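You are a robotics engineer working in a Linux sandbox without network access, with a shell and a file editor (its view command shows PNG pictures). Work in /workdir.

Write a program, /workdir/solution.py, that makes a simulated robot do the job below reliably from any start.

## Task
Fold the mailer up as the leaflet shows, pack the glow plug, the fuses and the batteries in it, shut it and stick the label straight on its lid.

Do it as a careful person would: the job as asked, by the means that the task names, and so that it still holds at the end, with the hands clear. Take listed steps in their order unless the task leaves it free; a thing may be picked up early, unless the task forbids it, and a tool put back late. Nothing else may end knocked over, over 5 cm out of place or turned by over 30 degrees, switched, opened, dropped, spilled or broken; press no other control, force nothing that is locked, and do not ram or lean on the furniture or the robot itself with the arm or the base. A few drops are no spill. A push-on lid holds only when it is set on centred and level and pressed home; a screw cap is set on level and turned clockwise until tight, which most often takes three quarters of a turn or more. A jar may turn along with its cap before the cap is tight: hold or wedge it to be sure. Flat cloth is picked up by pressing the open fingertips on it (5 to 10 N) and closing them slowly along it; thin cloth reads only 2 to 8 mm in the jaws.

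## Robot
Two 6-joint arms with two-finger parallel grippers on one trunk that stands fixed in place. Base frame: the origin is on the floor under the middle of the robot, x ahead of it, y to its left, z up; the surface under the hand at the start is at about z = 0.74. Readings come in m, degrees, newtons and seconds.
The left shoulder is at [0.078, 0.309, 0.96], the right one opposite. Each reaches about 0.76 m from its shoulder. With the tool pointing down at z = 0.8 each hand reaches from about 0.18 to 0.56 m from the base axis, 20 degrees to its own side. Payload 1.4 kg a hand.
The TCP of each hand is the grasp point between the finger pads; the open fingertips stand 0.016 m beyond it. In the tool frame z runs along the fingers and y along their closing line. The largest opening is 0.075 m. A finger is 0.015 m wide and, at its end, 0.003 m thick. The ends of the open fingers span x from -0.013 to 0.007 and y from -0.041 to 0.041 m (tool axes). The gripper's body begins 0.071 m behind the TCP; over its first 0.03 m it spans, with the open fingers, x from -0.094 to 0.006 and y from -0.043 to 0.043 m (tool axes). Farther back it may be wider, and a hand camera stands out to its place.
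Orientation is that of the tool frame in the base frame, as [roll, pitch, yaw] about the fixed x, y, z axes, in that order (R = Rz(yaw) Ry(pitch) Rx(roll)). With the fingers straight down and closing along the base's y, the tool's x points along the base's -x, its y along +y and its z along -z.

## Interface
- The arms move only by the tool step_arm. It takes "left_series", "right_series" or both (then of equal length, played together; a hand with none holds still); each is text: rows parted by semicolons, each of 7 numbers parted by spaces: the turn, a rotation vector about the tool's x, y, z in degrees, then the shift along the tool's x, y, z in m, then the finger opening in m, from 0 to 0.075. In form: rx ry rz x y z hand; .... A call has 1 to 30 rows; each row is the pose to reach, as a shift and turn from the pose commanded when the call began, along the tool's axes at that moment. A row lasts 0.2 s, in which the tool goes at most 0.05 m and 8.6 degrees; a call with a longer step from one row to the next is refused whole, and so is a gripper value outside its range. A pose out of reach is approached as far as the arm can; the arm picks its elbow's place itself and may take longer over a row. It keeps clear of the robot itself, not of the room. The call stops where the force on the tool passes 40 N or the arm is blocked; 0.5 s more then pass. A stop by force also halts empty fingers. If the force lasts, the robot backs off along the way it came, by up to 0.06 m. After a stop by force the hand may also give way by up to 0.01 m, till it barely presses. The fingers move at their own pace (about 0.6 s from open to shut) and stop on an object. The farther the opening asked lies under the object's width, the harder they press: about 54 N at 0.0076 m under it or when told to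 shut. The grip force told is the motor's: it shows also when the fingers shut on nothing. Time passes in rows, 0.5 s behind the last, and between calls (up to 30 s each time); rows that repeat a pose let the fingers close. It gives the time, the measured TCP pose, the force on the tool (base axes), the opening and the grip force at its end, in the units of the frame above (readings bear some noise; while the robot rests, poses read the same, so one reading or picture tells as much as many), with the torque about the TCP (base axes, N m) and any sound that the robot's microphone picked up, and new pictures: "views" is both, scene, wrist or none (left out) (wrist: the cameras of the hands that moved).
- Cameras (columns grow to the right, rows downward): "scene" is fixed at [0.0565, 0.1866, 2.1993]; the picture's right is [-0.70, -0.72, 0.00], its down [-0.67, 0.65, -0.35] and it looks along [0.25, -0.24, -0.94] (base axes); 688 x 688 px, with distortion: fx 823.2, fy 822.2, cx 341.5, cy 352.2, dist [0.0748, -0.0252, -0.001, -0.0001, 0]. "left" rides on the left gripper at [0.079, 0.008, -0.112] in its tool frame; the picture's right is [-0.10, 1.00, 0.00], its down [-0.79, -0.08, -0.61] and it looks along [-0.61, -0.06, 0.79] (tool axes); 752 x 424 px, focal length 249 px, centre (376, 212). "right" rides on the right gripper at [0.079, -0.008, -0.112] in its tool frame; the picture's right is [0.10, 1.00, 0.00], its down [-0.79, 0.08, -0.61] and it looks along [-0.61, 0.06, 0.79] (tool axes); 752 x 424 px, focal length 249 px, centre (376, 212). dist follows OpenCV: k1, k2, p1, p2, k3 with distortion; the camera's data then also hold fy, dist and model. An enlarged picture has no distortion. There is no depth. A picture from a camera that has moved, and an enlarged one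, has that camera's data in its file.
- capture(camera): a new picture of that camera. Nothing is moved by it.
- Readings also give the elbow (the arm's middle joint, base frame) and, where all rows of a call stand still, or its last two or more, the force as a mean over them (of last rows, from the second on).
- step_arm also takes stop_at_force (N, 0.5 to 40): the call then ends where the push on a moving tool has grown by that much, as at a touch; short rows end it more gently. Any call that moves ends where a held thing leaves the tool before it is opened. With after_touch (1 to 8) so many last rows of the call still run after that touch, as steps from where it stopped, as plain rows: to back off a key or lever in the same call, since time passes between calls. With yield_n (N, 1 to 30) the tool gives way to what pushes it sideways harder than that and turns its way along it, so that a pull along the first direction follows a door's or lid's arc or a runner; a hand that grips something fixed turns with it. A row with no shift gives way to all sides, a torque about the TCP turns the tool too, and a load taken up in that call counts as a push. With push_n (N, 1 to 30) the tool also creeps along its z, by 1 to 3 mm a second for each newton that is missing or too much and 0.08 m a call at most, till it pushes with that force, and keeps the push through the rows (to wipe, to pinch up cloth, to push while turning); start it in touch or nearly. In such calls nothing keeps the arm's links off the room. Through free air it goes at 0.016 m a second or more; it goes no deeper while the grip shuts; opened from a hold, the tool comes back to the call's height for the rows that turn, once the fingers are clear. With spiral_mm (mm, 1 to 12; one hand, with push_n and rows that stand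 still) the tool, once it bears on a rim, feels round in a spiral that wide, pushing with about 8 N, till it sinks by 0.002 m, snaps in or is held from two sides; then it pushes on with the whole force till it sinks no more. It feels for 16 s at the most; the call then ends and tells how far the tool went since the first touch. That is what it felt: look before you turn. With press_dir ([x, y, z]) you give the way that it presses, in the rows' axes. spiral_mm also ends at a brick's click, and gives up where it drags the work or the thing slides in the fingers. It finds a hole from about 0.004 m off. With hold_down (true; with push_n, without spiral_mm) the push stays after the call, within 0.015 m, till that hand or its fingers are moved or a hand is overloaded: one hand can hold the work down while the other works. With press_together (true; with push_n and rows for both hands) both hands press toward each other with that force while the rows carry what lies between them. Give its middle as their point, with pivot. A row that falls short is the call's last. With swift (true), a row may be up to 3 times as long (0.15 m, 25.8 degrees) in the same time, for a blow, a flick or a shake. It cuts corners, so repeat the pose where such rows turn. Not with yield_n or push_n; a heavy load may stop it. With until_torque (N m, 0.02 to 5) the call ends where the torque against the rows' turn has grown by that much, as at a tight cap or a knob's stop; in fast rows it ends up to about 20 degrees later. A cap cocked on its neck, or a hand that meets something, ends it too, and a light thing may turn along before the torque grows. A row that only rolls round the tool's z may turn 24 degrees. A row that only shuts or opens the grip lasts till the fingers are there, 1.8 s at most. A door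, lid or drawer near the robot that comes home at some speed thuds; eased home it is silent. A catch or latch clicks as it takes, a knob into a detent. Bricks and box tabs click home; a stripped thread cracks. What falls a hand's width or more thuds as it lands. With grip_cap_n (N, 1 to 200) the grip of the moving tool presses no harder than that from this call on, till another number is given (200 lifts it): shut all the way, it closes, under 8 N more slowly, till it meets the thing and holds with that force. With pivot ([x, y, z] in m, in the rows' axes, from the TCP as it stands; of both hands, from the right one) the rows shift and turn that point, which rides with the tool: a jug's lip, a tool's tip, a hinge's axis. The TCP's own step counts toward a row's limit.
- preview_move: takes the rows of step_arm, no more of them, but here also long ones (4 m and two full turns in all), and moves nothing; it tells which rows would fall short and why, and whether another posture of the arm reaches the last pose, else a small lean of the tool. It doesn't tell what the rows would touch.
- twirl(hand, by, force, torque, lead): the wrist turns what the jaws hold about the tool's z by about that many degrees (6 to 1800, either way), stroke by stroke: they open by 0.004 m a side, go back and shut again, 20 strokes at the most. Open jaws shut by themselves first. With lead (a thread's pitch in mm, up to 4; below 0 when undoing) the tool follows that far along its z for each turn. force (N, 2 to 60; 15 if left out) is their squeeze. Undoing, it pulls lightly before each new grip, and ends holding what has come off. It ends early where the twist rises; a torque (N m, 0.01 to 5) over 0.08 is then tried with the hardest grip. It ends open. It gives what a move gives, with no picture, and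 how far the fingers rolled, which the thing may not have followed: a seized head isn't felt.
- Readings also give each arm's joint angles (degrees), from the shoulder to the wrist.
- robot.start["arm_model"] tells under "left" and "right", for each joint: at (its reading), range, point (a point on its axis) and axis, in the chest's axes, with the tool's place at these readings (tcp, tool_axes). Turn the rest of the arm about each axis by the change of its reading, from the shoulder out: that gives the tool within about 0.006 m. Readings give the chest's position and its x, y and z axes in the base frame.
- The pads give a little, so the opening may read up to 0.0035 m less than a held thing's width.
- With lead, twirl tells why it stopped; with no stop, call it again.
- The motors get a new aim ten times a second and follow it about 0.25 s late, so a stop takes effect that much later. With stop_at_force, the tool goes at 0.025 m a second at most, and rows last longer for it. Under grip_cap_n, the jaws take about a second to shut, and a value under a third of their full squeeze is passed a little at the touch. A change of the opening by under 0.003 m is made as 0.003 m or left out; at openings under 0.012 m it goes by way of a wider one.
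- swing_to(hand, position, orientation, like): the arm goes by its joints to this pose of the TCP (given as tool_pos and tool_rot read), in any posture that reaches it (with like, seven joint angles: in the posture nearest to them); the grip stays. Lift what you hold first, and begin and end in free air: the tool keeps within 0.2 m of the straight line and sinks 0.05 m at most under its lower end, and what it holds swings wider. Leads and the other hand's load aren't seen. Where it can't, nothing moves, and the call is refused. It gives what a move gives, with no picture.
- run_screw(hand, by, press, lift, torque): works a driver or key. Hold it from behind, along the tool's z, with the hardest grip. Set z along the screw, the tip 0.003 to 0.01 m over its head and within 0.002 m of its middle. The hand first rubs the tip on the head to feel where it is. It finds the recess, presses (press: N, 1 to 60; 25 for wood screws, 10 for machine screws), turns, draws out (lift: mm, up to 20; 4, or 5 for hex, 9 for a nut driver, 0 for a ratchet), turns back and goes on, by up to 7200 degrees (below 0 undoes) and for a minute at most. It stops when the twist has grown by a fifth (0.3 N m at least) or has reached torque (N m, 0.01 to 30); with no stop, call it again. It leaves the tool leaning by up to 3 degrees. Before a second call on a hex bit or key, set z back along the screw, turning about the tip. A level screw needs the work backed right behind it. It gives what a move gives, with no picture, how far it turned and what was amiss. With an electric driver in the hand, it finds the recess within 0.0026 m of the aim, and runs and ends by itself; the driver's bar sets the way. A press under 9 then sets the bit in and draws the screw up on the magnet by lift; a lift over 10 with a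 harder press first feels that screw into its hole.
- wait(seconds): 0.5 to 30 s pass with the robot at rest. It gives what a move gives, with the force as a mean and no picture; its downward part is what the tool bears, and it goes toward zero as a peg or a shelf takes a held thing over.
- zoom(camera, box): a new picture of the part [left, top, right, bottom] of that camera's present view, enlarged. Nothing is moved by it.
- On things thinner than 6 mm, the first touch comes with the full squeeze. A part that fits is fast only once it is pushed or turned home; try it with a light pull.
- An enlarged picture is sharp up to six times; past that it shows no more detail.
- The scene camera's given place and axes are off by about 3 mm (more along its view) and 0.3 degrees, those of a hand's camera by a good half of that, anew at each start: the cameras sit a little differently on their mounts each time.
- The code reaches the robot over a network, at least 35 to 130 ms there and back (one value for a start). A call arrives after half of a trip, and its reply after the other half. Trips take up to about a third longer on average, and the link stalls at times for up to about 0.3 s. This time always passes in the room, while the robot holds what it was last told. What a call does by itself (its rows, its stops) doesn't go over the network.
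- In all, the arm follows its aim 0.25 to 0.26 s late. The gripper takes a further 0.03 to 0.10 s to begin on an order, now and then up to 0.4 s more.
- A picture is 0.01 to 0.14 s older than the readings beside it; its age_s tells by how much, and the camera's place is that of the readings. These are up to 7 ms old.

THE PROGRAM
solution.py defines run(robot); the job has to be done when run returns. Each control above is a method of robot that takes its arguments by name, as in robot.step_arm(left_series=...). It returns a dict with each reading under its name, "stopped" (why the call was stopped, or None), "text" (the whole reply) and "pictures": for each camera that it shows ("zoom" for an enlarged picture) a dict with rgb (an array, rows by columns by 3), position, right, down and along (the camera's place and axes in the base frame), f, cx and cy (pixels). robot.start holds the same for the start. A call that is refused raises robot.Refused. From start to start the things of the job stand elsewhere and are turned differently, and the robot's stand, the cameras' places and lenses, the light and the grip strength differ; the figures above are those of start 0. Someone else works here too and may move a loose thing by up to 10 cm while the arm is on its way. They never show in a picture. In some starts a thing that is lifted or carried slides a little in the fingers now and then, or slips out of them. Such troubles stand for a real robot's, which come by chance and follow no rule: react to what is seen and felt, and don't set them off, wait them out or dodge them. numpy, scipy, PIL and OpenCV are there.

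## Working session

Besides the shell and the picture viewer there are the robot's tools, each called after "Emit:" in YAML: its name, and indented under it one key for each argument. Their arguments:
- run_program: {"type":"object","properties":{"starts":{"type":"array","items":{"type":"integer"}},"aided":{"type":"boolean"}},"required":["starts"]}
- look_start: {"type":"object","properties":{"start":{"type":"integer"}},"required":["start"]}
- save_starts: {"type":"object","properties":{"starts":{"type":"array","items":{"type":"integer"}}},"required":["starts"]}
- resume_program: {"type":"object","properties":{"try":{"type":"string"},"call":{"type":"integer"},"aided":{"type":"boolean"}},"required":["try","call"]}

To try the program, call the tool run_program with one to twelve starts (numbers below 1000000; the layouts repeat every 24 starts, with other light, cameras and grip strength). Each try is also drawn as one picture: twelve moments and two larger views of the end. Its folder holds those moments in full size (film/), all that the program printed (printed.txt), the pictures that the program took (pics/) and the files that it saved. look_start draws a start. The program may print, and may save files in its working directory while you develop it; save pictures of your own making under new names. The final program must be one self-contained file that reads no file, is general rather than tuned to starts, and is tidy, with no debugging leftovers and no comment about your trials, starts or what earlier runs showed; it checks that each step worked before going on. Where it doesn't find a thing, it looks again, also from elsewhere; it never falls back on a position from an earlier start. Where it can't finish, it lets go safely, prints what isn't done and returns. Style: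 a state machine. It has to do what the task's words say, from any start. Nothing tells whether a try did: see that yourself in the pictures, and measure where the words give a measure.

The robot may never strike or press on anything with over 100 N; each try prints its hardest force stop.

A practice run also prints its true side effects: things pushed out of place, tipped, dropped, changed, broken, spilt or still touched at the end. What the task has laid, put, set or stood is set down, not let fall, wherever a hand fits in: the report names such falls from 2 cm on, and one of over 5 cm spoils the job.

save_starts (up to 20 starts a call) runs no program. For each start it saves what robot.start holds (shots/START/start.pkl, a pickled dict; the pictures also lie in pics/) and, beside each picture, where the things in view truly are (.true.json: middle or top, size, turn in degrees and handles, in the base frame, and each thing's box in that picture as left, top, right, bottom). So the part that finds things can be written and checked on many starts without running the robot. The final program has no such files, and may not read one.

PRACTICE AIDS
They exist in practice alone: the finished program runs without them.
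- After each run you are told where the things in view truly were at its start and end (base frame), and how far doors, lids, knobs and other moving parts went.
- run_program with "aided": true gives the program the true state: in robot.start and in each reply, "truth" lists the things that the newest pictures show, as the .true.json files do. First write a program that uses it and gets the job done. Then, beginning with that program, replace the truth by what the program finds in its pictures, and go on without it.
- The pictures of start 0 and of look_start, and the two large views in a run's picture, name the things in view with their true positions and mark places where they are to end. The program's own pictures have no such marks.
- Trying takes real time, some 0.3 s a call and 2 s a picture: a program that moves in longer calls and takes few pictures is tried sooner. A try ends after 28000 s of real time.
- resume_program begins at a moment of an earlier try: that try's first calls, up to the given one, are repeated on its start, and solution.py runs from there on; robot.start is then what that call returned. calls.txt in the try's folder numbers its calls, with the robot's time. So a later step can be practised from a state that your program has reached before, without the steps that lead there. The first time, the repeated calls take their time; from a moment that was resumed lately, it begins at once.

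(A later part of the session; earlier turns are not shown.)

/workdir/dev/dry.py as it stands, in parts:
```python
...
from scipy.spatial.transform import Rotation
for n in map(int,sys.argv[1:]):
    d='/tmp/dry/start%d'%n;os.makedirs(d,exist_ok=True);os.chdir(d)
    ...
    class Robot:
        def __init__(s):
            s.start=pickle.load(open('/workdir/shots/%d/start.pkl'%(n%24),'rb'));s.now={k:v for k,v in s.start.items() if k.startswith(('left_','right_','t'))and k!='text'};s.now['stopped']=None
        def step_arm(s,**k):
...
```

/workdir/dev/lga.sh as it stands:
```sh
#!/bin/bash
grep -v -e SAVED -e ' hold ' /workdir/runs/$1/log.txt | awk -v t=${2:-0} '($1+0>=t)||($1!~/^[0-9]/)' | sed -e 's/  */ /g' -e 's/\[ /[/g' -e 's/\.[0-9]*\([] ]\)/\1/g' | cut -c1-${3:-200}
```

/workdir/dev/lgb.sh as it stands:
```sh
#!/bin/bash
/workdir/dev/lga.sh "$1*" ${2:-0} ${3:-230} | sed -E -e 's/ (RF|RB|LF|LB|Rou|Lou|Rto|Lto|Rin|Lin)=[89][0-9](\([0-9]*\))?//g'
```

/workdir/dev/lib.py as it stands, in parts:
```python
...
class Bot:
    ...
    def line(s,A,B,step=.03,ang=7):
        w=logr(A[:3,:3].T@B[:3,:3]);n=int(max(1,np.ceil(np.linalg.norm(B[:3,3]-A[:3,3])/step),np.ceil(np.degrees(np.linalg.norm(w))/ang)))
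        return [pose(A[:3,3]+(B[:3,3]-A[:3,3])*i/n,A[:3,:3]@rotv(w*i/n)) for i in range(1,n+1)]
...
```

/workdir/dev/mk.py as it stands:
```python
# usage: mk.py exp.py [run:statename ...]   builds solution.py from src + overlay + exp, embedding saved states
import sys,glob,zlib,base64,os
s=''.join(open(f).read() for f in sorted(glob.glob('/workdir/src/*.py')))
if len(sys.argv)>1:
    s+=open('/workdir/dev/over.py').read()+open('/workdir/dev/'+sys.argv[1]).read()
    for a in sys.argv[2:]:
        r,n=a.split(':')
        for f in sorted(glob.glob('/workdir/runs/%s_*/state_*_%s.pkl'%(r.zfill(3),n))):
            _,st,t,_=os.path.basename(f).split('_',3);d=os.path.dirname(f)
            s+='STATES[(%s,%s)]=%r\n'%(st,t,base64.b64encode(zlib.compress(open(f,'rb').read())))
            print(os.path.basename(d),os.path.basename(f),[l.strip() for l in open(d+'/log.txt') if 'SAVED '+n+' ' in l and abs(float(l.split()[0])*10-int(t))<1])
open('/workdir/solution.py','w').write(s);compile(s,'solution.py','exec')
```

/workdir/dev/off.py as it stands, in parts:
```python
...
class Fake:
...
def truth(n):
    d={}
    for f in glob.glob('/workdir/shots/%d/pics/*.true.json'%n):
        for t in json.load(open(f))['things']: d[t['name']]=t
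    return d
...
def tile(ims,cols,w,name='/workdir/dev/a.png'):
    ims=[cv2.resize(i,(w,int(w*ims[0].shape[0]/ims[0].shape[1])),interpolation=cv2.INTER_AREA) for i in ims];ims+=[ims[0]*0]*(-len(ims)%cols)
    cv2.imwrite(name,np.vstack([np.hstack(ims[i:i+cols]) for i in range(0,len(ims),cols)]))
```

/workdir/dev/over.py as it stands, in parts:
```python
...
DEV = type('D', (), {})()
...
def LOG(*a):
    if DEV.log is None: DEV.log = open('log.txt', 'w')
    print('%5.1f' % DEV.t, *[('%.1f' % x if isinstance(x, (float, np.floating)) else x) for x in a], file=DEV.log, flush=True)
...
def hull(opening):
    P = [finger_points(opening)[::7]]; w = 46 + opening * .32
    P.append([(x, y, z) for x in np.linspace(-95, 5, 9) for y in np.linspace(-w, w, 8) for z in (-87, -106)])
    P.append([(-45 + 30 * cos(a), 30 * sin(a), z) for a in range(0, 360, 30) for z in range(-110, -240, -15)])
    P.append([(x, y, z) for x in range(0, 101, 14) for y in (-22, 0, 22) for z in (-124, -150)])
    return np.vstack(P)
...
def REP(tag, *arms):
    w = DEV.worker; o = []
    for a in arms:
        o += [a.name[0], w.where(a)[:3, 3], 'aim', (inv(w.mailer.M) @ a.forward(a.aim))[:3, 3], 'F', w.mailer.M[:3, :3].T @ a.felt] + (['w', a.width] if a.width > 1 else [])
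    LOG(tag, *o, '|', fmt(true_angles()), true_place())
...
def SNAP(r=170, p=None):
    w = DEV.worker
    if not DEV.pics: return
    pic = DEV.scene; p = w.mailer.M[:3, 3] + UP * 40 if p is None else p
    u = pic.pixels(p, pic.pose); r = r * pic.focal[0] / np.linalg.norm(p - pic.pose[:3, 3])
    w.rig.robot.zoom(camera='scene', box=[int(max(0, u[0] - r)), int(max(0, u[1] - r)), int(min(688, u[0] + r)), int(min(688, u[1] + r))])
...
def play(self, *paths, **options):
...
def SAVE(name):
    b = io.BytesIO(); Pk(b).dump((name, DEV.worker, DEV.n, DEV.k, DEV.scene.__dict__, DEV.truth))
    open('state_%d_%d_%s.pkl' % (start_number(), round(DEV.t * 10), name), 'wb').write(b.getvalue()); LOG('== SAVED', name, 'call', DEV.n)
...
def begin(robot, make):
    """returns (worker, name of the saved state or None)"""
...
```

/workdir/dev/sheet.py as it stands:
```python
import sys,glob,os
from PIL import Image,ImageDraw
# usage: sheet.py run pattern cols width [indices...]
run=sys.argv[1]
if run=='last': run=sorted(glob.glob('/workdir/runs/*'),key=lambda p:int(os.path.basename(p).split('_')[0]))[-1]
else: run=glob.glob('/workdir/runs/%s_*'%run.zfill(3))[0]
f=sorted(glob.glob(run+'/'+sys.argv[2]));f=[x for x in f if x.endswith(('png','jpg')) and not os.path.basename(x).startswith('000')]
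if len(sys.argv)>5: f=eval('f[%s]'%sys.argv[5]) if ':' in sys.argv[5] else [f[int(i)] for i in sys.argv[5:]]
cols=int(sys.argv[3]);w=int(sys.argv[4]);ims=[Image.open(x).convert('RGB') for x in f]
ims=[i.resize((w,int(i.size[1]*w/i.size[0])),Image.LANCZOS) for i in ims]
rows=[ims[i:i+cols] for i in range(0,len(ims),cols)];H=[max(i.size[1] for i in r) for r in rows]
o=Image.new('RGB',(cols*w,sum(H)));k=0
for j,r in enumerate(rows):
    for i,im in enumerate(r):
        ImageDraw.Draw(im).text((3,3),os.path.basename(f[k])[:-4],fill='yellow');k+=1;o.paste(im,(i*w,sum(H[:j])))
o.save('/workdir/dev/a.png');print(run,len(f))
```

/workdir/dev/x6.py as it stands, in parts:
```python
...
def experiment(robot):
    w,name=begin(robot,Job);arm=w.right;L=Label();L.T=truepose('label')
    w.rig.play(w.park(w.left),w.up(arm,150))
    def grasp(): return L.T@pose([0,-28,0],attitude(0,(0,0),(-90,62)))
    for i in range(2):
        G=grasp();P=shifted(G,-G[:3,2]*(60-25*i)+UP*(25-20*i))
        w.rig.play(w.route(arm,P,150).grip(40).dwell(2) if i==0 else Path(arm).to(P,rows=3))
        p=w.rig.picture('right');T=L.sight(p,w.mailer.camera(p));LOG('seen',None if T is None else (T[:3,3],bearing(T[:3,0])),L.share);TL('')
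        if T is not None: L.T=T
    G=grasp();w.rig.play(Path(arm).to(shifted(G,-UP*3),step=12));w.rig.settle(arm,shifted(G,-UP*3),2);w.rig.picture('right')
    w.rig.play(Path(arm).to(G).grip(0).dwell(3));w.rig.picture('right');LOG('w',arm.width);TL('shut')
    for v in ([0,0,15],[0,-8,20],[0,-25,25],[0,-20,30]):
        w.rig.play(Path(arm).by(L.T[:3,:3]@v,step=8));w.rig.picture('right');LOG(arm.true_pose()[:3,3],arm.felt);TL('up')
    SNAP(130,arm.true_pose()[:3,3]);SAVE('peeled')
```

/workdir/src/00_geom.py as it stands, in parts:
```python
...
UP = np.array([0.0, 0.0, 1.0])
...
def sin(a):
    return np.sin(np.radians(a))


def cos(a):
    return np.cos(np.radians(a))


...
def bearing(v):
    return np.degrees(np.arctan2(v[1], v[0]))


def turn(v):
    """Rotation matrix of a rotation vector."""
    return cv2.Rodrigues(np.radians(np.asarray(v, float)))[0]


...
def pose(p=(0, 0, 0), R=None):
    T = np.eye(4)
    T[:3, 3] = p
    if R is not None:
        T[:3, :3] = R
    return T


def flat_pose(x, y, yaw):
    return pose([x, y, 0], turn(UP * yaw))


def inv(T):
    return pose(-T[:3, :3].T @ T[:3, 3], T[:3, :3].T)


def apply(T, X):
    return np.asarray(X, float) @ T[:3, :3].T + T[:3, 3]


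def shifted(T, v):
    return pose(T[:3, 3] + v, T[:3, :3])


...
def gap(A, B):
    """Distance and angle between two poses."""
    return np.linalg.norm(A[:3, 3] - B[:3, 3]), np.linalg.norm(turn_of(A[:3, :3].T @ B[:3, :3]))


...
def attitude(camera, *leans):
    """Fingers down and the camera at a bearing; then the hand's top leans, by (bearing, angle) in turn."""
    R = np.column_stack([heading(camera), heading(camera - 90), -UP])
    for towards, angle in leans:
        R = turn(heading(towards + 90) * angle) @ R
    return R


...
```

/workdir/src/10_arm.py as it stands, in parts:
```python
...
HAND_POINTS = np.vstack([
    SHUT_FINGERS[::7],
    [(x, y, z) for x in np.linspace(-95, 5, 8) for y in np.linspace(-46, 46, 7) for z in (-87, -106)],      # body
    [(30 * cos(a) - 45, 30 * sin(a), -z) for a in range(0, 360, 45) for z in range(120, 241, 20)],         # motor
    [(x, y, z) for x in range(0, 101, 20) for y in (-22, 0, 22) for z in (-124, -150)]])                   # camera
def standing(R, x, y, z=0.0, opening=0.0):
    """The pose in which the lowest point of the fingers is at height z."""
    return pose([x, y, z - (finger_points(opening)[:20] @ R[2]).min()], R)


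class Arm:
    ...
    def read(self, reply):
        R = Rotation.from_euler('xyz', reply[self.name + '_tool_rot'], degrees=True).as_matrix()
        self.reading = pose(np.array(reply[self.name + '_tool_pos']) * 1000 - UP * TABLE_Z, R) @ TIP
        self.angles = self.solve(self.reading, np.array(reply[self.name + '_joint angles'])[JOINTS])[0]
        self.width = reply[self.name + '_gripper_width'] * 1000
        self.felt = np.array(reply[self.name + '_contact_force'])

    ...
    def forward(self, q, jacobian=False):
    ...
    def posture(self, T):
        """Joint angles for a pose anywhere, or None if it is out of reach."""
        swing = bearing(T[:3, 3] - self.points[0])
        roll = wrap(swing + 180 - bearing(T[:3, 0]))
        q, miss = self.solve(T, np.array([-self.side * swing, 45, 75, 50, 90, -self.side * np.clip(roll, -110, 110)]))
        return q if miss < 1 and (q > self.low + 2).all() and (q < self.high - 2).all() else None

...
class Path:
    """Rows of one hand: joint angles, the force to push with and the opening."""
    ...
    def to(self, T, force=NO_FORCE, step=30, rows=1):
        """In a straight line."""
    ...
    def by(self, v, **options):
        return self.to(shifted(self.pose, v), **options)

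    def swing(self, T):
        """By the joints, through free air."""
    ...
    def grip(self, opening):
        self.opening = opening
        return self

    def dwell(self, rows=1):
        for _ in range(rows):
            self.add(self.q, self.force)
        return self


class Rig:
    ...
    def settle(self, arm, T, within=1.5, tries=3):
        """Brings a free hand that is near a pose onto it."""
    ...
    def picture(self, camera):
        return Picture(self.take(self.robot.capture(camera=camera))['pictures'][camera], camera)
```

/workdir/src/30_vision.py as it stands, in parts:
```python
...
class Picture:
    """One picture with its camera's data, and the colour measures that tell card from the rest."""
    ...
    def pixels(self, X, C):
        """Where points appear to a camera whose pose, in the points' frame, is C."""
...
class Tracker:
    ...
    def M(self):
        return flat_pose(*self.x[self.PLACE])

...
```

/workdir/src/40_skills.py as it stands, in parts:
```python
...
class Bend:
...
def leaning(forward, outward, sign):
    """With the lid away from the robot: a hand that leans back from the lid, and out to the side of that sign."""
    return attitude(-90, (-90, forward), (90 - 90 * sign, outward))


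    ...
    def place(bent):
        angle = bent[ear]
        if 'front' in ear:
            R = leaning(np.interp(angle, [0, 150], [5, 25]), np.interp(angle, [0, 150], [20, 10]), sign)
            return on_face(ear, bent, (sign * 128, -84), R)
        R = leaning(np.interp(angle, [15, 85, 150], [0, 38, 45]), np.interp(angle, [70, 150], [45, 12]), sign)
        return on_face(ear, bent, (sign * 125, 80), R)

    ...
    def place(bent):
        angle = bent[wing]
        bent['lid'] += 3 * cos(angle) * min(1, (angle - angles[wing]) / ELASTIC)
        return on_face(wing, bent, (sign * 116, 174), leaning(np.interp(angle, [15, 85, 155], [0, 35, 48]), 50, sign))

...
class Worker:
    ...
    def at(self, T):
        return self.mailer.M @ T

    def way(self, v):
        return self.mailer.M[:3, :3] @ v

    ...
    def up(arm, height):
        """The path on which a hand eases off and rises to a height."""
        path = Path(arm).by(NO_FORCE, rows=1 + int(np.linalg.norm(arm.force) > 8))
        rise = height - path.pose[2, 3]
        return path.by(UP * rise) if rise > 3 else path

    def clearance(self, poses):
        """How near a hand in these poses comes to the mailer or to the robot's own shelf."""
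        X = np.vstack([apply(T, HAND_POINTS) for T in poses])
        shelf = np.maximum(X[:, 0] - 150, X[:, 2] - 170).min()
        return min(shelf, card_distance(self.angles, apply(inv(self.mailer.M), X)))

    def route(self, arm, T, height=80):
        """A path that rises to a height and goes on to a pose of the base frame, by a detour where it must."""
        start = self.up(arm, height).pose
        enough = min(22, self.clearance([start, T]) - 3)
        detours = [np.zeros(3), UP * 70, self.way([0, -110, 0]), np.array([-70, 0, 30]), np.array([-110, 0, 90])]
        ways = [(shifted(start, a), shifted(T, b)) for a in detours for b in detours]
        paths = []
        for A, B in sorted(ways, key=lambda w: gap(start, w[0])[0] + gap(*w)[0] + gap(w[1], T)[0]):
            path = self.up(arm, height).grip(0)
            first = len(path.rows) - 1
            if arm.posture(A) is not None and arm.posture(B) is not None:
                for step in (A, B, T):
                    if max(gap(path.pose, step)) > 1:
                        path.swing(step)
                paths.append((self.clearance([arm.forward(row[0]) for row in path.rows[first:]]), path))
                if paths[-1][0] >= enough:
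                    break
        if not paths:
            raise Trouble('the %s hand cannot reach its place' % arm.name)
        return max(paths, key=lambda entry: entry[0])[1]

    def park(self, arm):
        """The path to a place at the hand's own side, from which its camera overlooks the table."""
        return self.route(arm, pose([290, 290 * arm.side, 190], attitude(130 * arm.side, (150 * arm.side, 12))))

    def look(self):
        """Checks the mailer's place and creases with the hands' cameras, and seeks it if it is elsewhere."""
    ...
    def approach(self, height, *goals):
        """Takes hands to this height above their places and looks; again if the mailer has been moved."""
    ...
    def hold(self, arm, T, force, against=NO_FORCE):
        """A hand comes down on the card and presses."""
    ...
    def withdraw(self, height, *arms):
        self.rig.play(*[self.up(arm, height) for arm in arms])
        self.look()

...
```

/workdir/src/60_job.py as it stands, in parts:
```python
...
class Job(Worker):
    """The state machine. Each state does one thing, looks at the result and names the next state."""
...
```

View /workdir/dev/a.png

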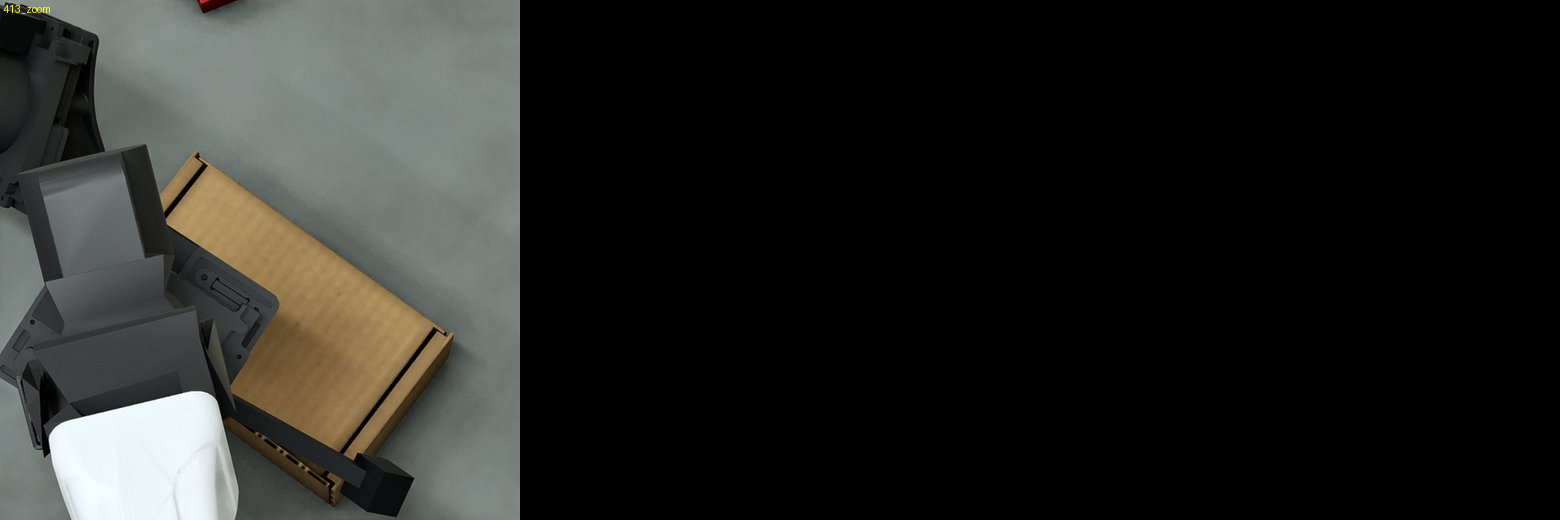

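```bash
cd /workdir && cat > dev/t21.py <<'E'
exec(open('/workdir/dev/off.py').read())
w=Job(Fake(20));arm=w.right
def ok(G,L):
    for T in (G,shifted(G,-G[:3,2]*50+UP*15),shifted(G,UP*60-L[:3,1]*25)):
        if arm.posture(T) is None: return 'x'
        X=apply(T,HAND_POINTS)
        if np.maximum(X[:,0]-150,X[:,2]-170).min()<22: return 's'
    return '+'
print('cam 0 / cam 180; tilt 40,55,70; lean -50,-25,0,25,50')
for n in list(range(24))+[-1,-2]:
    if n>=0: t=truth(n)['label'];L=pose(np.array(t['centre'])*1000-UP*740,turn(UP*t['yaw']))
    else: L=pose([400 if n==-1 else 440,0,62],turn(UP*-90))
    print('%2d'%n,L[:2,3],'%4.0f'%bearing(L[:3,0]),' | '.join(' '.join(''.join(ok(L@pose([0,-28,0],attitude(cam,(0,lean),(-90,tilt))),L) for lean in(-50,-25,0,25,50)) for tilt in(40,55,70)) for cam in(0,180)))
E
python3 dev/t21.py
```

```text
cam 0 / cam 180; tilt 40,55,70; lean -50,-25,0,25,50
 0 [ 449. -469.]  -60 xxxxx xxxxx xxxxx | +++xx s++xx xs+xx
 1 [ 406. -225.] -120 x+++x x++sx x+sxx | xxxxx xxxxx xxxxx
 2 [ 308. -466.]  -89 sxxxx xxxxx xxxxx | xssss xxsss xxssx
 3 [ 534. -277.] -101 +++++ +++++ +++x+ | xx+++ xx+++ x++++
 4 [ 554. -310.] -119 x++++ x++++ x+++x | xxx++ xx+++ xx+x+
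 5 [ 497. -377.]  -55 xxxxx +xxxx xxxxx | ++++x ++++x x++xx
 6 [ 397. -261.] -102 +++++ ++sxx xsxxx | xx+++ xxxs+ xxxxx
 7 [ 489. -276.] -121 x++++ x++++ x++xx | xxx++ xxx++ xxxxx
 8 [ 512. -274.]  -52 ++xxx ++xxx xxxxx | ++++x ++++x x+++x
 9 [ 485. -282.]  -83 ++++x ++++x ++x+x | x++++ x++++ xxx++
10 [ 327. -368.]  -99 ++xsx ssxxx sxxxx | xxsss xxxss xxxss
11 [ 394. -347.] -105 ++++x ++xxx +sxxs | xx+++ xxxss xxxxs
12 [ 461. -472.]  -72 +xxxx ++xxx xxxxx | ++++x ++++x xs++x
13 [ 493. -258.]  -57 ++xxx ++xxx xx+xx | ++++x ++++x xx++x
14 [ 607. -183.]  -66 ++++x ++++x ++++x | ++++x ++++x +++++
15 [ 454. -271.]  -93 ++++x ++++x ++xxx | xx+++ xx+++ xxxx+
16 [ 459. -262.]  -77 +++xx +++xx +xxxx | x++++ x++++ xxx++
17 [ 590. -283.]  -59 ++xxx ++xxx +++xx | ++++x ++++x ++++x
18 [ 478. -397.] -104 ++++x ++++x ++xxx | x++++ x++++ xxx++
19 [ 596. -271.] -122 xx+++ x++++ x++++ | xxx++ xxx++ xx+++
20 [ 425. -518.]  -54 xxxxx xxxxx xxxxx | +++xx s++xx xs+xx
21 [ 654. -166.] -102 xx+++ x++++ x++++ | xx+++ xx+++ xx+++
22 [ 433. -455.]  -56 xxxxx xxxxx xxxxx | +++xx s++xx xs+xx
23 [ 613. -315.]  -99 +++++ +++++ +++++ | x++++ x++++ x++++
-1 [400.   0.]  -90 x++++ xsss+ xsssx | xxxx+ xxxs+ xxxxx
-2 [440.   0.]  -90 x++++ x++++ xsssx | xxxx+ xxx++ xxxxx
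```

```bash
cd /workdir && cat > dev/t22.py <<'E'
exec(open('/workdir/dev/off.py').read())
ims=[]
for n,z in((20,170),(0,170),(3,170),(11,170)):
    P=Picture(Fake(n).start['pictures']['scene'],'scene')
    g=np.stack(np.meshgrid(np.arange(300,-601,-2.5),np.arange(400,-301,-2.5)),-1)[...,::-1];X=np.dstack([g,g[...,0]*0+z]);U=P.pixels(X,P.pose).astype(np.float32)
    I=cv2.remap(P.rgb[...,::-1],U[...,0],U[...,1],cv2.INTER_LINEAR)
    for y in range(-500,301,100): cv2.line(I,(int((300-y)/2.5),0),(int((300-y)/2.5),999),(0,255,255) if y else (0,0,255),1)
    for x in range(-200,400,100): cv2.line(I,(0,int((400-x)/2.5)),(999,int((400-x)/2.5)),(0,255,255) if x else (0,0,255),1)
    ims.append(I)
tile(ims,4,361)
E
python3 dev/t22.py
```

```text
(no output)
```

View /workdir/dev/a.png

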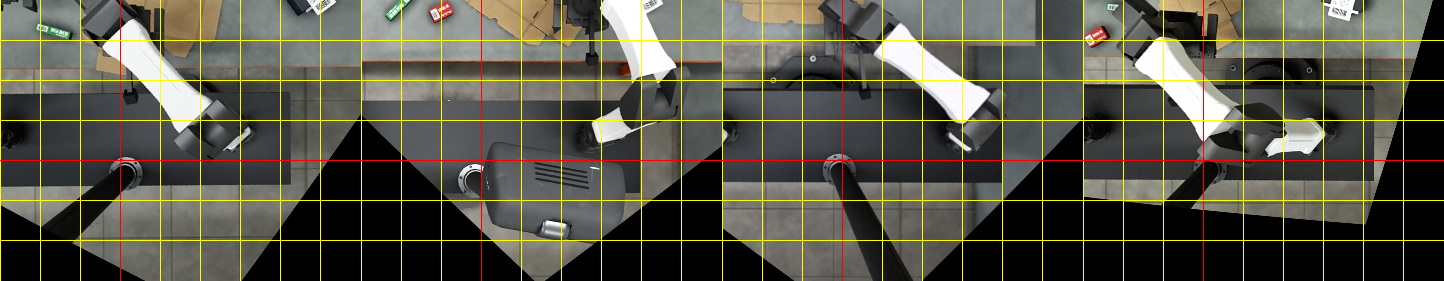

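```bash
cd /workdir && sed -i 's/np.maximum(X\[:,0\]-150,X\[:,2\]-170).min()<22/np.max([X[:,0]-155,X[:,2]-170,abs(X[:,1])-425],0).min()<18/; s/for n in list(range(24))+\[-1,-2\]/for n in [0,1,2,6,10,11,20,22,-1,-2,-3]/; s/L=pose(\[400 if n==-1 else 440,0,62\]/L=pose([400 if n==-1 else 440,-130*(n==-3),62]/; s/in(-50,-25,0,25,50)) for tilt in(40,55,70)/in(-75,-50,-25,0,25,50,75)) for tilt in(30,45,60,80)/' dev/t21.py && python3 dev/t21.py | tail -n +2
```

```text
 0 [ 449. -469.]  -60 xxxxxxx xxxxxxx xxxxxxx xxxxxxx | x+++xxx x+++xxx xs++xxx xxx+xxx
 1 [ 406. -225.] -120 xx++++x xx+++sx xx+ssxx xxxsxxx | xxxxx+x xxxxxxx xxxxxxx xxxxxxx
 2 [ 308. -466.]  -89 ++sxxxx sxxxxxx sxxxxxx xxxxxxx | xxs++xx xxxssxx xxxssxx xxxssxx
 6 [ 397. -261.] -102 x+++++x x+++++x x+ssxxx xxsxxxx | xxx++++ xxx++++ xxxxxs+ xxxxxxx
10 [ 327. -368.]  -99 ++++xxx xssxxxx xsxxxxx xsxxxxx | xx++++x xxxxssx xxxxssx xxxxxsx
11 [ 394. -347.] -105 x++++xx x++++xx x+sxxxx x+xxxxx | xxx+++x xxx+++x xxxxssx xxxxxsx
20 [ 425. -518.]  -54 xxxxxxx xxxxxxx xxxxxxx xxxxxxx | x+++xxx x+++xxx x+++xxx xx+xxxx
22 [ 433. -455.]  -56 xxxxxxx xxxxxxx xxxxxxx xxxxxxx | x+++xxx x+++xxx xx++xxx xx++xxx
-1 [400.   0.]  -90 xx+++++ xx++++x xxsssxx xxssxxx | xxxxxxx xxxxx+x xxxxsxx xxxxxxx
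-2 [440.   0.]  -90 xxx++++ xx+++++ xx+ss+x xxssxxx | xxxxx+x xxxxx+x xxxx+++ xxxxxxx
-3 [ 440. -130.]  -90 xx++++x xx++++x xx+ssxx xxsxxxx | xxx++++ xxx++++ xxxs+++ xxxxxxx
```

```bash
cd /workdir && python3 - <<'E'
s=open('src/40_skills.py').read()
s=s.replace("shelf = np.maximum(X[:, 0] - 150, X[:, 2] - 170).min()","shelf = np.max([X[:, 0] - 155, abs(X[:, 1]) - 425, X[:, 2] - 170], 0).min()")
open('src/40_skills.py','w').write(s)
s=open('dev/x6.py').read()
s=s.replace("attitude(0,(0,0),(-90,62))","attitude(180,(0,0),(-90,45))").replace("    w.rig.play(w.park(w.left),w.up(arm,150))\n","""    w.rig.play(w.park(w.left),w.up(arm,150))
    T=standing(leaning(20,10,1),0,0,59);w.approach(90,(arm,T));w.hold(arm,T,7);M=w.mailer.M
    w.rig.play(Path(arm).by([0,-130,0],force=np.array([0,-4,-7.]),step=20));REP('dragged',arm);w.mailer.place(M[0,3],M[1,3]-130,bearing(M[:3,0]),12,8);w.withdraw(110,arm);SAVE('dragged')
""").replace("[0,-28,0]","[0,-29,0]").replace("grip(40)","grip(44)").replace("shifted(G,-UP*3)","shifted(G,G[:3,1]*5*-np.sign(G[2,1]))")
open('dev/x6.py','w').write(s)
E
python3 dev/mk.py x6.py 45:tucked
```

```text
045_start44 state_44_5156_tucked.pkl ['515.6 == SAVED tucked call 357']
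```

Emit:
resume_program:
  try: "045_start44"
  call: 357
  aided: true

```text
start 44: the program ran to its end; ended at 551 s after 30 calls; force stops 0; side effects: order label is still touched; picture: runs/047_start44/film.png
truly, at the start (base frame, m): mailer middle [0.43, 0.029, 0.741], turned 169.0 degrees; glow plug middle [0.342, 0.237, 0.749], turned 74.0 degrees; mailer inside top [0.43, 0.025, 0.743], turned 169.0 degrees; fuses middle [0.62, 0.158, 0.748], turned -116.0 degrees; batteries middle [0.474, 0.239, 0.748], turned -46.0 degrees; label middle [0.425, -0.518, 0.815], turned -54.0 degrees; mailer right lid wing middle [0.297, -0.119, 0.741], turned to 0.0 degrees (shut 90.0, open 0.0); mailer right back ear middle [0.302, -0.032, 0.741], turned to 0.0 degrees (shut 90.0, open 0.0); mailer lid middle [0.398, -0.138, 0.741], turned to -0.0 degrees (shut 90.0, open 0.0); mailer back wall middle [0.414, -0.056, 0.741], turned to -0.0 degrees (shut 90.0, open 0.0); mailer tuck flap middle [0.383, -0.217, 0.741], turned to -0.0 degrees (shut 90.0, open 0.0); mailer right front ear middle [0.333, 0.133, 0.741], turned to -0.0 degrees (shut 90.0, open 0.0); mailer right outer wall middle [0.31, 0.052, 0.741], turned to -0.0 degrees (shut 90.0, open 0.0); mailer right wall top middle [0.278, 0.058, 0.741], turned to -0.0 degrees (shut 90.0, open 0.0); mailer right inner wall middle [0.247, 0.064, 0.741], turned to -0.0 degrees (shut 90.0, open 0.0); mailer left lid wing middle [0.5, -0.158, 0.741], turned to 0.0 degrees (shut 90.0, open 0.0)
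truly, at the end (base frame, m): mailer middle [0.43, -0.137, 0.741], turned -95.0 degrees; glow plug middle [0.342, 0.237, 0.749], turned 74.0 degrees; fuses middle [0.621, 0.165, 0.748], turned -124.0 degrees; batteries middle [0.473, 0.24, 0.748], turned -48.0 degrees; label middle [0.378, -0.556, 0.877], turned -54.0 degrees; label feeder middle [0.459, -0.494, 0.777], turned -54.0 degrees; mailer right wall top middle [0.422, -0.227, 0.799], turned to 92.7 degrees (shut 90.0, open 0.0); mailer right outer wall middle [0.422, -0.23, 0.771], turned to 89.5 degrees (shut 90.0, open 0.0); mailer right inner wall middle [0.423, -0.223, 0.771], turned to 86.6 degrees (shut 90.0, open 0.0); mailer left wall top middle [0.438, -0.047, 0.799], turned to 93.4 degrees (shut 90.0, open 0.0); mailer left outer wall middle [0.438, -0.044, 0.771], turned to 89.5 degrees (shut 90.0, open 0.0); mailer left inner wall middle [0.437, -0.051, 0.771], turned to 85.8 degrees (shut 90.0, open 0.0)
truly, parts that move: mailer right lid wing turns from 90 (shut) to 0 (open) degrees: 0 at the start, 0 to 98.6 on the way, 98.6 at the end; mailer right back ear turns from 90 (shut) to 0 (open) degrees: 0 at the start, 0 to 0 on the way, 0 at the end; mailer lid turns from 90 (shut) to 0 (open) degrees: -0 at the start, -0 to 91.5 on the way, 91.5 at the end; mailer back wall turns from 90 (shut) to 0 (open) degrees: -0 at the start, -0 to 90.9 on the way, 90.9 at the end; mailer tuck flap turns from 90 (shut) to 0 (open) degrees: -0 at the start, -0 to 88 on the way, 88 at the end; mailer right front ear turns from 90 (shut) to 0 (open) degrees: -0 at the start, -0 to 89.5 on the way, 89.5 at the end; mailer right outer wall turns from 90 (shut) to 0 (open) degrees: -0 at the start, -0 to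 89.5 on the way, 89.5 at the end; mailer right wall top turns from 90 (shut) to 0 (open) degrees: -0 at the start, -0 to 92.7 on the way, 92.7 at the end
```

```bash
cd /workdir && dev/lgb.sh 047; python3 dev/sheet.py 047 'pics/*' 3 520 -9:
```

```text
518 resumed (44, 5156) tucked
525 see52 lr ok 444/24 d2,-2,-0
528 hold0 r [4 -4 62 ] aim [0 -0 61] F [-1 -0 8] | fr=89 ba=91 li=92 fl=88 Rwi=99 Lwi=96 @429,-4,-94 t0
529 hold1 r [5 -5 61] aim [0 -0 61] F [0 -1 7] | fr=89 ba=91 li=92 fl=88 Rwi=99 Lwi=96 @429,-4,-94 t0
531 dragged r [137 6 60] aim [129 6 61] F [-4 1 6] | fr=89 ba=91 li=92 fl=88 Rwi=99 Lwi=96 @430,-137,-95 t0
532 see53 lr ok 489/20 d3,-2,-1
538 seen (array([434.6, -502.6, 74 ]), np.float64(-52.34379177021464)) 1.0
538 label [425 -518 75] -54 0 [74 76]
539 seen (array([436.7, -504.5, 73]), np.float64(-52.2665637705829)) 1.0
539 label [425 -518 75] -54 0 [74 76]
545 w 0.4
545 shut label [430 -515 85] -54 0 [75 94]
546 [418 -521 93] [-1 0 -1]
546 up label [430 -516 87] -54 10 [75 99]
547 [410 -528 112] [0 0 -1]
547 up label [421 -524 96] -54 29 [75 118]
549 [390 -543 135] [-0 -0 -2]
549 up label [396 -544 110] -54 47 [80 141]
551 [373 -557 162] [0 -0 -1]
551 up label [378 -557 137] -54 48 [106 168]
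/workdir/runs/047_start44 9
```

View /workdir/dev/a.png

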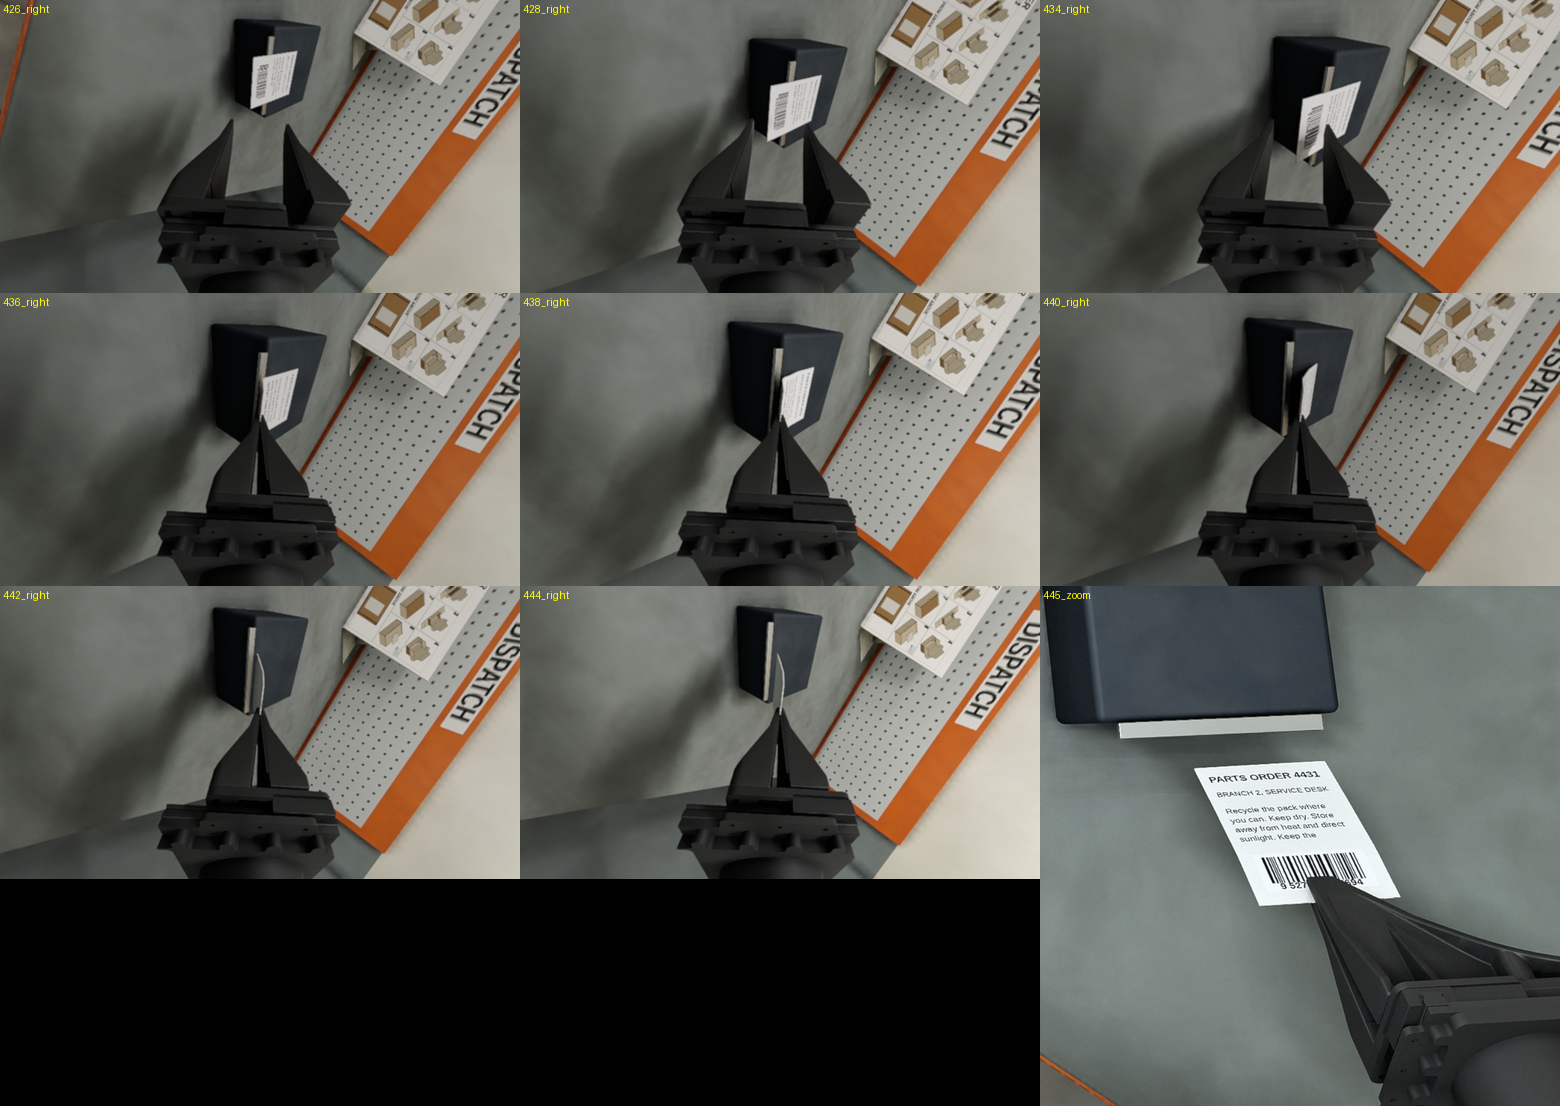

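```bash
cd /workdir && cat > dev/x7.py <<'E'
def TL(tag):
    t=DEV.live.get('label');m=DEV.live.get('mailer')
    if not t or not m: return LOG(tag,'unseen')
    M=flat_pose(m['centre'][0]*1000,m['centre'][1]*1000,m['yaw']);LOG(tag,'label',apply(inv(M),np.array(t['centre'])*1000-UP*740),t['yaw']-m['yaw'],t['tilt'],np.array(t['foot_top_z'])*1000-740)
def experiment(robot):
    w,name=begin(robot,Job);arm=w.right;o=w.left;LID=60.5
    def lay(slope,tilt): return pose([10,44-71*cos(slope),LID+71*sin(slope)+1],attitude(180,(0,0),(-90,tilt)))
    def pad(x,y,op=0): return standing(leaning(12,28,-1),x,y,LID,op)
    P=shifted(lay(49,45),UP*25)
    r=w.route(arm,w.at(P),160);w.rig.play(r,w.route(o,w.at(shifted(pad(-95,25),UP*60))));w.look();SNAP(110);TL('above')
    w.rig.play(Path(arm).to(w.at(shifted(lay(49,45),UP*8)),rows=3));w.rig.settle(arm,w.at(shifted(lay(49,45),UP*8)),1.5)
    for s,t in((49,45),(35,48),(20,50),(4,52)):
        w.rig.play(Path(arm).to(w.at(lay(s,t)),step=6));w.rig.picture('left');REP('lay',arm);TL(s)
    w.rig.play(Path(o).to(w.at(shifted(pad(10,30),UP*25))));w.hold(o,pad(10,30),8);w.rig.picture('left');TL('held')
    T=arm.forward(arm.aim);up=T[:3,1]*np.sign(T[2,1])
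    w.rig.play(Path(arm).grip(16).by(up*8,rows=2).dwell(2));w.rig.picture('right');TL('open')
    w.rig.play(Path(arm).by(w.way([0,-30,0]),step=6));w.rig.picture('right');TL('slid');REP('',arm)
    w.rig.play(Path(arm).by(w.way([0,-20,40])));w.rig.picture('right');TL('away');SNAP(110);SAVE('laid')
    H=standing(leaning(25,25,1),66,0,LID);w.rig.play(w.route(arm,w.at(shifted(H,UP*30)),100));w.hold(arm,H,16)
    w.rig.play(Path(o).to(w.at(pad(10,-40)),w.way([0,-6,-6.]),step=10));REP('wiped',o);w.withdraw(110,o,arm);TL('wiped');SNAP(110)
E
python3 dev/mk.py x7.py 47:peeled; cat > dev/dryr.py <<'E'
# kinematic dry run from an embedded saved state: dryr.py START TIME
import sys
s=open('/workdir/dev/dry.py').read().replace("for n in map(int,sys.argv[1:]):","for n in [int(sys.argv[1])]:").replace("s.now['stopped']=None","s.now['stopped']=None;s.start=dict(s.start,t=float(sys.argv[2]));s.now['t']=s.start['t'];s.start.pop('arm_model')")
exec(s)
E
python3 dev/dryr.py 44 552 | cut -c1-150
```

```text
047_start44 state_44_5512_peeled.pkl ['551.2 == SAVED peeled call 387']
552.0 resumed (44, 5512) peeled
555.8 above unseen
555.8    !hands 30 row 2/3
557.0    !hands 28 row 1/2
558.0 lay
558.0 49 unseen
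558.0    !hands 27 row 0/3
559.2 lay
559.2 35 unseen
560.6 lay
560.6 20 unseen
562.0 lay
562.0 4 unseen
563.4    !hands 9 row 4/5
565.0 hold0
565.0    !hands 4 row 0/2
566.0 hold1
566.0 held unseen
566.0    !hands 12 row 1/4
567.4 open unseen
567.4    !hands 16 row 0/6
569.2 slid unseen
569.2 
570.2 away unseen
570.2 TRACE [('run', 1597), ('experiment', 1617), ('route', 1085)] Trouble: the right hand cannot reach its place
route
    raise Trouble('the %s hand cannot reach its place' % arm.name)
Trouble: the right hand cannot reach its place
```

```bash
cd /workdir && python3 - <<'E'
s=open('src/40_skills.py').read()
s=s.replace("""            if arm.posture(A) is not None and arm.posture(B) is not None:
""","""            if all(max(gap(start, step)) <= 1 or arm.posture(step) is not None for step in (A, B, T)):
""").replace("""                    if max(gap(path.pose, step)) > 1:
                        path.swing(step)""","""                    if max(gap(path.pose, step)) > 1.5:
                        path.swing(step)""")
open('src/40_skills.py','w').write(s)
E
cat > dev/t23.py <<'E'
exec(open('/workdir/dev/off.py').read())
w=Job(Fake(20))
for M,cam,lean in((flat_pose(430,-137,-90),180,0),(flat_pose(420,0,-90),0,0),(flat_pose(420,0,-90),0,25)):
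    G=M@pose([10,-27,65],attitude(cam,(0,lean),(-90,50)));H=apply(G,hull(16));res=[]
    for c in(-90,-135,180,135):
      for f in(-15,0,15):
        for o in(25,35,45,55):
            T=M@standing(attitude(c,(-90,f),(180,o)),10,30,60.5)
            if all(w.left.posture(shifted(T,UP*z)) is not None for z in(0,40)):
                X=apply(T,hull(0));res.append((round(cKDTree(H).query(X)[0].min()),c,f,o,round(X[hull(0)[:,2]<-60,2].min())))
    print(cam,lean,sorted(res,reverse=True)[:12])
E
python3 dev/t23.py
```

```text
180 0 [(47, 180, -15, 55, 51), (45, 180, 0, 55, 56), (45, 180, 0, 45, 83), (45, 180, 0, 35, 109), (43, -135, 0, 55, 67), (42, -135, 0, 45, 93), (41, -90, 0, 55, 75), (40, -90, 0, 45, 92), (38, 135, -15, 55, 57), (38, 135, -15, 45, 80), (37, -135, 15, 55, 57), (37, -135, 15, 45, 80)]
0 0 [(48, 180, -15, 45, 77), (48, 180, -15, 35, 102), (47, 180, -15, 55, 51), (45, -135, -15, 55, 73), (45, -135, -15, 45, 93), (43, -135, 0, 55, 67), (41, 180, 0, 25, 120), (38, 180, 0, 35, 109), (36, 180, 0, 55, 56), (36, 180, 0, 45, 83), (33, -135, 0, 45, 93), (31, -90, -15, 55, 60)]
0 25 [(47, 180, -15, 55, 51), (47, 180, -15, 45, 77), (47, 180, -15, 35, 102), (46, 180, 0, 55, 56), (46, -90, -15, 55, 60), (46, -90, -15, 45, 73), (46, -90, -15, 35, 85), (46, -135, -15, 55, 73), (46, -135, -15, 45, 93), (45, 180, 0, 45, 83), (45, 180, 0, 35, 109), (44, 180, 0, 25, 120)]
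```

```bash
cd /workdir && sed -i 's/standing(leaning(12,28,-1),x,y,LID,op)/standing(attitude(180,(180,42)),x,y,LID,op)/; s/pad(-95,25)/pad(-70,35)/' dev/x7.py && python3 dev/mk.py x7.py 47:peeled && python3 dev/dryr.py 44 552 | grep -E '!|TRACE' | cut -c1-150
```

```text
047_start44 state_44_5512_peeled.pkl ['551.2 == SAVED peeled call 387']
564.8    !hands 27 row 1/2
565.8    !hands 5 row 1/4
567.2    !hands 7 row 0/6
569.0    !hands 22 row 0/2
570.0    !hands 21 row 6/12
```

Emit:
resume_program:
  try: "047_start44"
  call: 387
  aided: true

```text
start 44: the program ran to its end; ended at 584 s after 34 calls; force stops 0; side effects: none; picture: runs/048_start44/film.png
truly, at the start (base frame, m): mailer middle [0.43, 0.029, 0.741], turned 169.0 degrees; glow plug middle [0.342, 0.237, 0.749], turned 74.0 degrees; mailer inside top [0.43, 0.025, 0.743], turned 169.0 degrees; fuses middle [0.62, 0.158, 0.748], turned -116.0 degrees; batteries middle [0.474, 0.239, 0.748], turned -46.0 degrees; label middle [0.425, -0.518, 0.815], turned -54.0 degrees; mailer right lid wing middle [0.297, -0.119, 0.741], turned to 0.0 degrees (shut 90.0, open 0.0); mailer right back ear middle [0.302, -0.032, 0.741], turned to 0.0 degrees (shut 90.0, open 0.0); mailer lid middle [0.398, -0.138, 0.741], turned to -0.0 degrees (shut 90.0, open 0.0); mailer back wall middle [0.414, -0.056, 0.741], turned to -0.0 degrees (shut 90.0, open 0.0); mailer tuck flap middle [0.383, -0.217, 0.741], turned to -0.0 degrees (shut 90.0, open 0.0); mailer right front ear middle [0.333, 0.133, 0.741], turned to -0.0 degrees (shut 90.0, open 0.0); mailer right outer wall middle [0.31, 0.052, 0.741], turned to -0.0 degrees (shut 90.0, open 0.0); mailer right wall top middle [0.278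, 0.058, 0.741], turned to -0.0 degrees (shut 90.0, open 0.0); mailer right inner wall middle [0.247, 0.064, 0.741], turned to -0.0 degrees (shut 90.0, open 0.0); mailer left lid wing middle [0.5, -0.158, 0.741], turned to 0.0 degrees (shut 90.0, open 0.0)
truly, at the end (base frame, m): mailer middle [0.416, -0.066, 0.741], turned -86.0 degrees; fuses middle [0.621, 0.165, 0.748], turned -124.0 degrees; batteries middle [0.473, 0.24, 0.748], turned -48.0 degrees; label middle [0.419, -0.079, 0.799], turned -86.0 degrees; mailer right wall top middle [0.423, -0.156, 0.799], turned to 92.7 degrees (shut 90.0, open 0.0); mailer lid middle [0.417, -0.066, 0.797], turned to 91.3 degrees (shut 90.0, open 0.0); mailer right lid wing middle [0.423, -0.145, 0.776], turned to 98.5 degrees (shut 90.0, open 0.0); mailer front wall middle [0.36, -0.071, 0.77], turned to 89.2 degrees (shut 90.0, open 0.0); mailer tuck flap middle [0.363, -0.07, 0.769], turned to 88.2 degrees (shut 90.0, open 0.0); mailer right inner wall middle [0.423, -0.153, 0.771], turned to 86.6 degrees (shut 90.0, open 0.0); mailer right outer wall middle [0.423, -0.16, 0.771], turned to 89.5 degrees (shut 90.0, open 0.0); mailer right front ear middle [0.391, -0.159, 0.77], turned to 89.5 degrees (shut 90.0, open 0.0); mailer left wall top middle [0.41, 0.024, 0.799], turned to 93.4 degrees (shut 90.0, open 0.0); mailer left front ear middle [0.378, 0.021, 0.77], turned to 89.5 degrees (shut 90.0, open 0.0); mailer left inner wall middle [0.41, 0.02, 0.771], turned to 85.8 degrees (shut 90.0, open 0.0); mailer back wall middle [0.472, -0.062, 0.771], turned to 91.1 degrees (shut 90.0, open 0.0)
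truly, parts that move: mailer right lid wing turns from 90 (shut) to 0 (open) degrees: 0 at the start, 0 to 98.5 on the way, 98.5 at the end; mailer right back ear turns from 90 (shut) to 0 (open) degrees: 0 at the start, 0 to 0 on the way, 0 at the end; mailer lid turns from 90 (shut) to 0 (open) degrees: -0 at the start, -0 to 91.5 on the way, 91.3 at the end; mailer back wall turns from 90 (shut) to 0 (open) degrees: -0 at the start, -0 to 91.1 on the way, 91.1 at the end; mailer tuck flap turns from 90 (shut) to 0 (open) degrees: -0 at the start, -0 to 88.4 on the way, 88.2 at the end; mailer right front ear turns from 90 (shut) to 0 (open) degrees: -0 at the start, -0 to 89.5 on the way, 89.5 at the end; mailer right outer wall turns from 90 (shut) to 0 (open) degrees: -0 at the start, -0 to 89.5 on the way, 89.5 at the end; mailer right wall top turns from 90 (shut) to 0 (open) degrees: -0 at the start, -0 to 92.7 on the way, 92.7 at the end
```

```bash
cd /workdir && dev/lgb.sh 048 | sed -E 's/ (fr|ba|Rwi|Lwi|li|fl)=[89][0-9]//g'; python3 dev/sheet.py 048 'pics/*' 4 390 -14:
```

```text
551 resumed (44, 5512) peeled
555 see54 lr FAIL 130/180 d0,0,0
555 see55 lr FAIL 189/162 d0,0,0
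555 see56 lr ok 352/10 d-5,-5,2
555 above label [85 18 116 ] -7 51 [84 149]
560 lay r [11 -3 113] aim [10 -2 115] F [-0 0 2] | @418,-66,-87 t0
560 49 label [13 18 91 ] 0 47 [61 122]
562 lay r [12 -17 97] aim [10 -14 102] F [0 0 2] | @418,-66,-87 t0
562 35 label [13 10 83 ] 0 32 [61 106]
563 lay r [12 -26 81] aim [10 -22 85] F [0 0 1] | @418,-66,-87 t0
563 20 label [14 4 75 ] 1 17 [60 89]
565 lay r [10 -25 69 ] aim [10 -26 66] F [0 -1 3] | @419,-66,-87 t0
565 4 label [13 4 67 ] 0 2 [58 76]
568 hold0 l [7 22 62] aim [10 30 64] F [-1 0 9] | @419,-66,-86 t0
569 hold1 l [7 21 62] aim [10 30 64] F [-0 -0 7 ] | @419,-66,-86 t0
569 held label [13 4 67 ] -1 2 [58 76]
569 !hands 18 row 1/4
570 open label [12 5 67 ] 0 2 [58 77]
570 !hands 24 row 0/5
572 slid label [12 1 59 ] 0 2 [58 61]
572 r [8 -52 73] aim [10 -53 71] F [-1 2 -2] w 16 | @418,-67,-87 t0
573 away label [12 1 59 ] 0 2 [58 61]
573 !hands 13 row 7/12
578 hold0 r [69 -8 60] aim [66 -0 64] F [1 -1 12] | @418,-67,-87 t0
579 hold1 r [68 -8 60] aim [66 -0 64] F [2 -1 16] | @418,-67,-87 t0
582 wiped l [8 -38 62] aim [10 -40 64] F [-0 6 6] | @416,-66,-86 t0
583 see57 lr ok 234/11 d-0,-3,2
583 wiped label [13 2 59 ] 0 2 [57 61]
/workdir/runs/048_start44 14
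```

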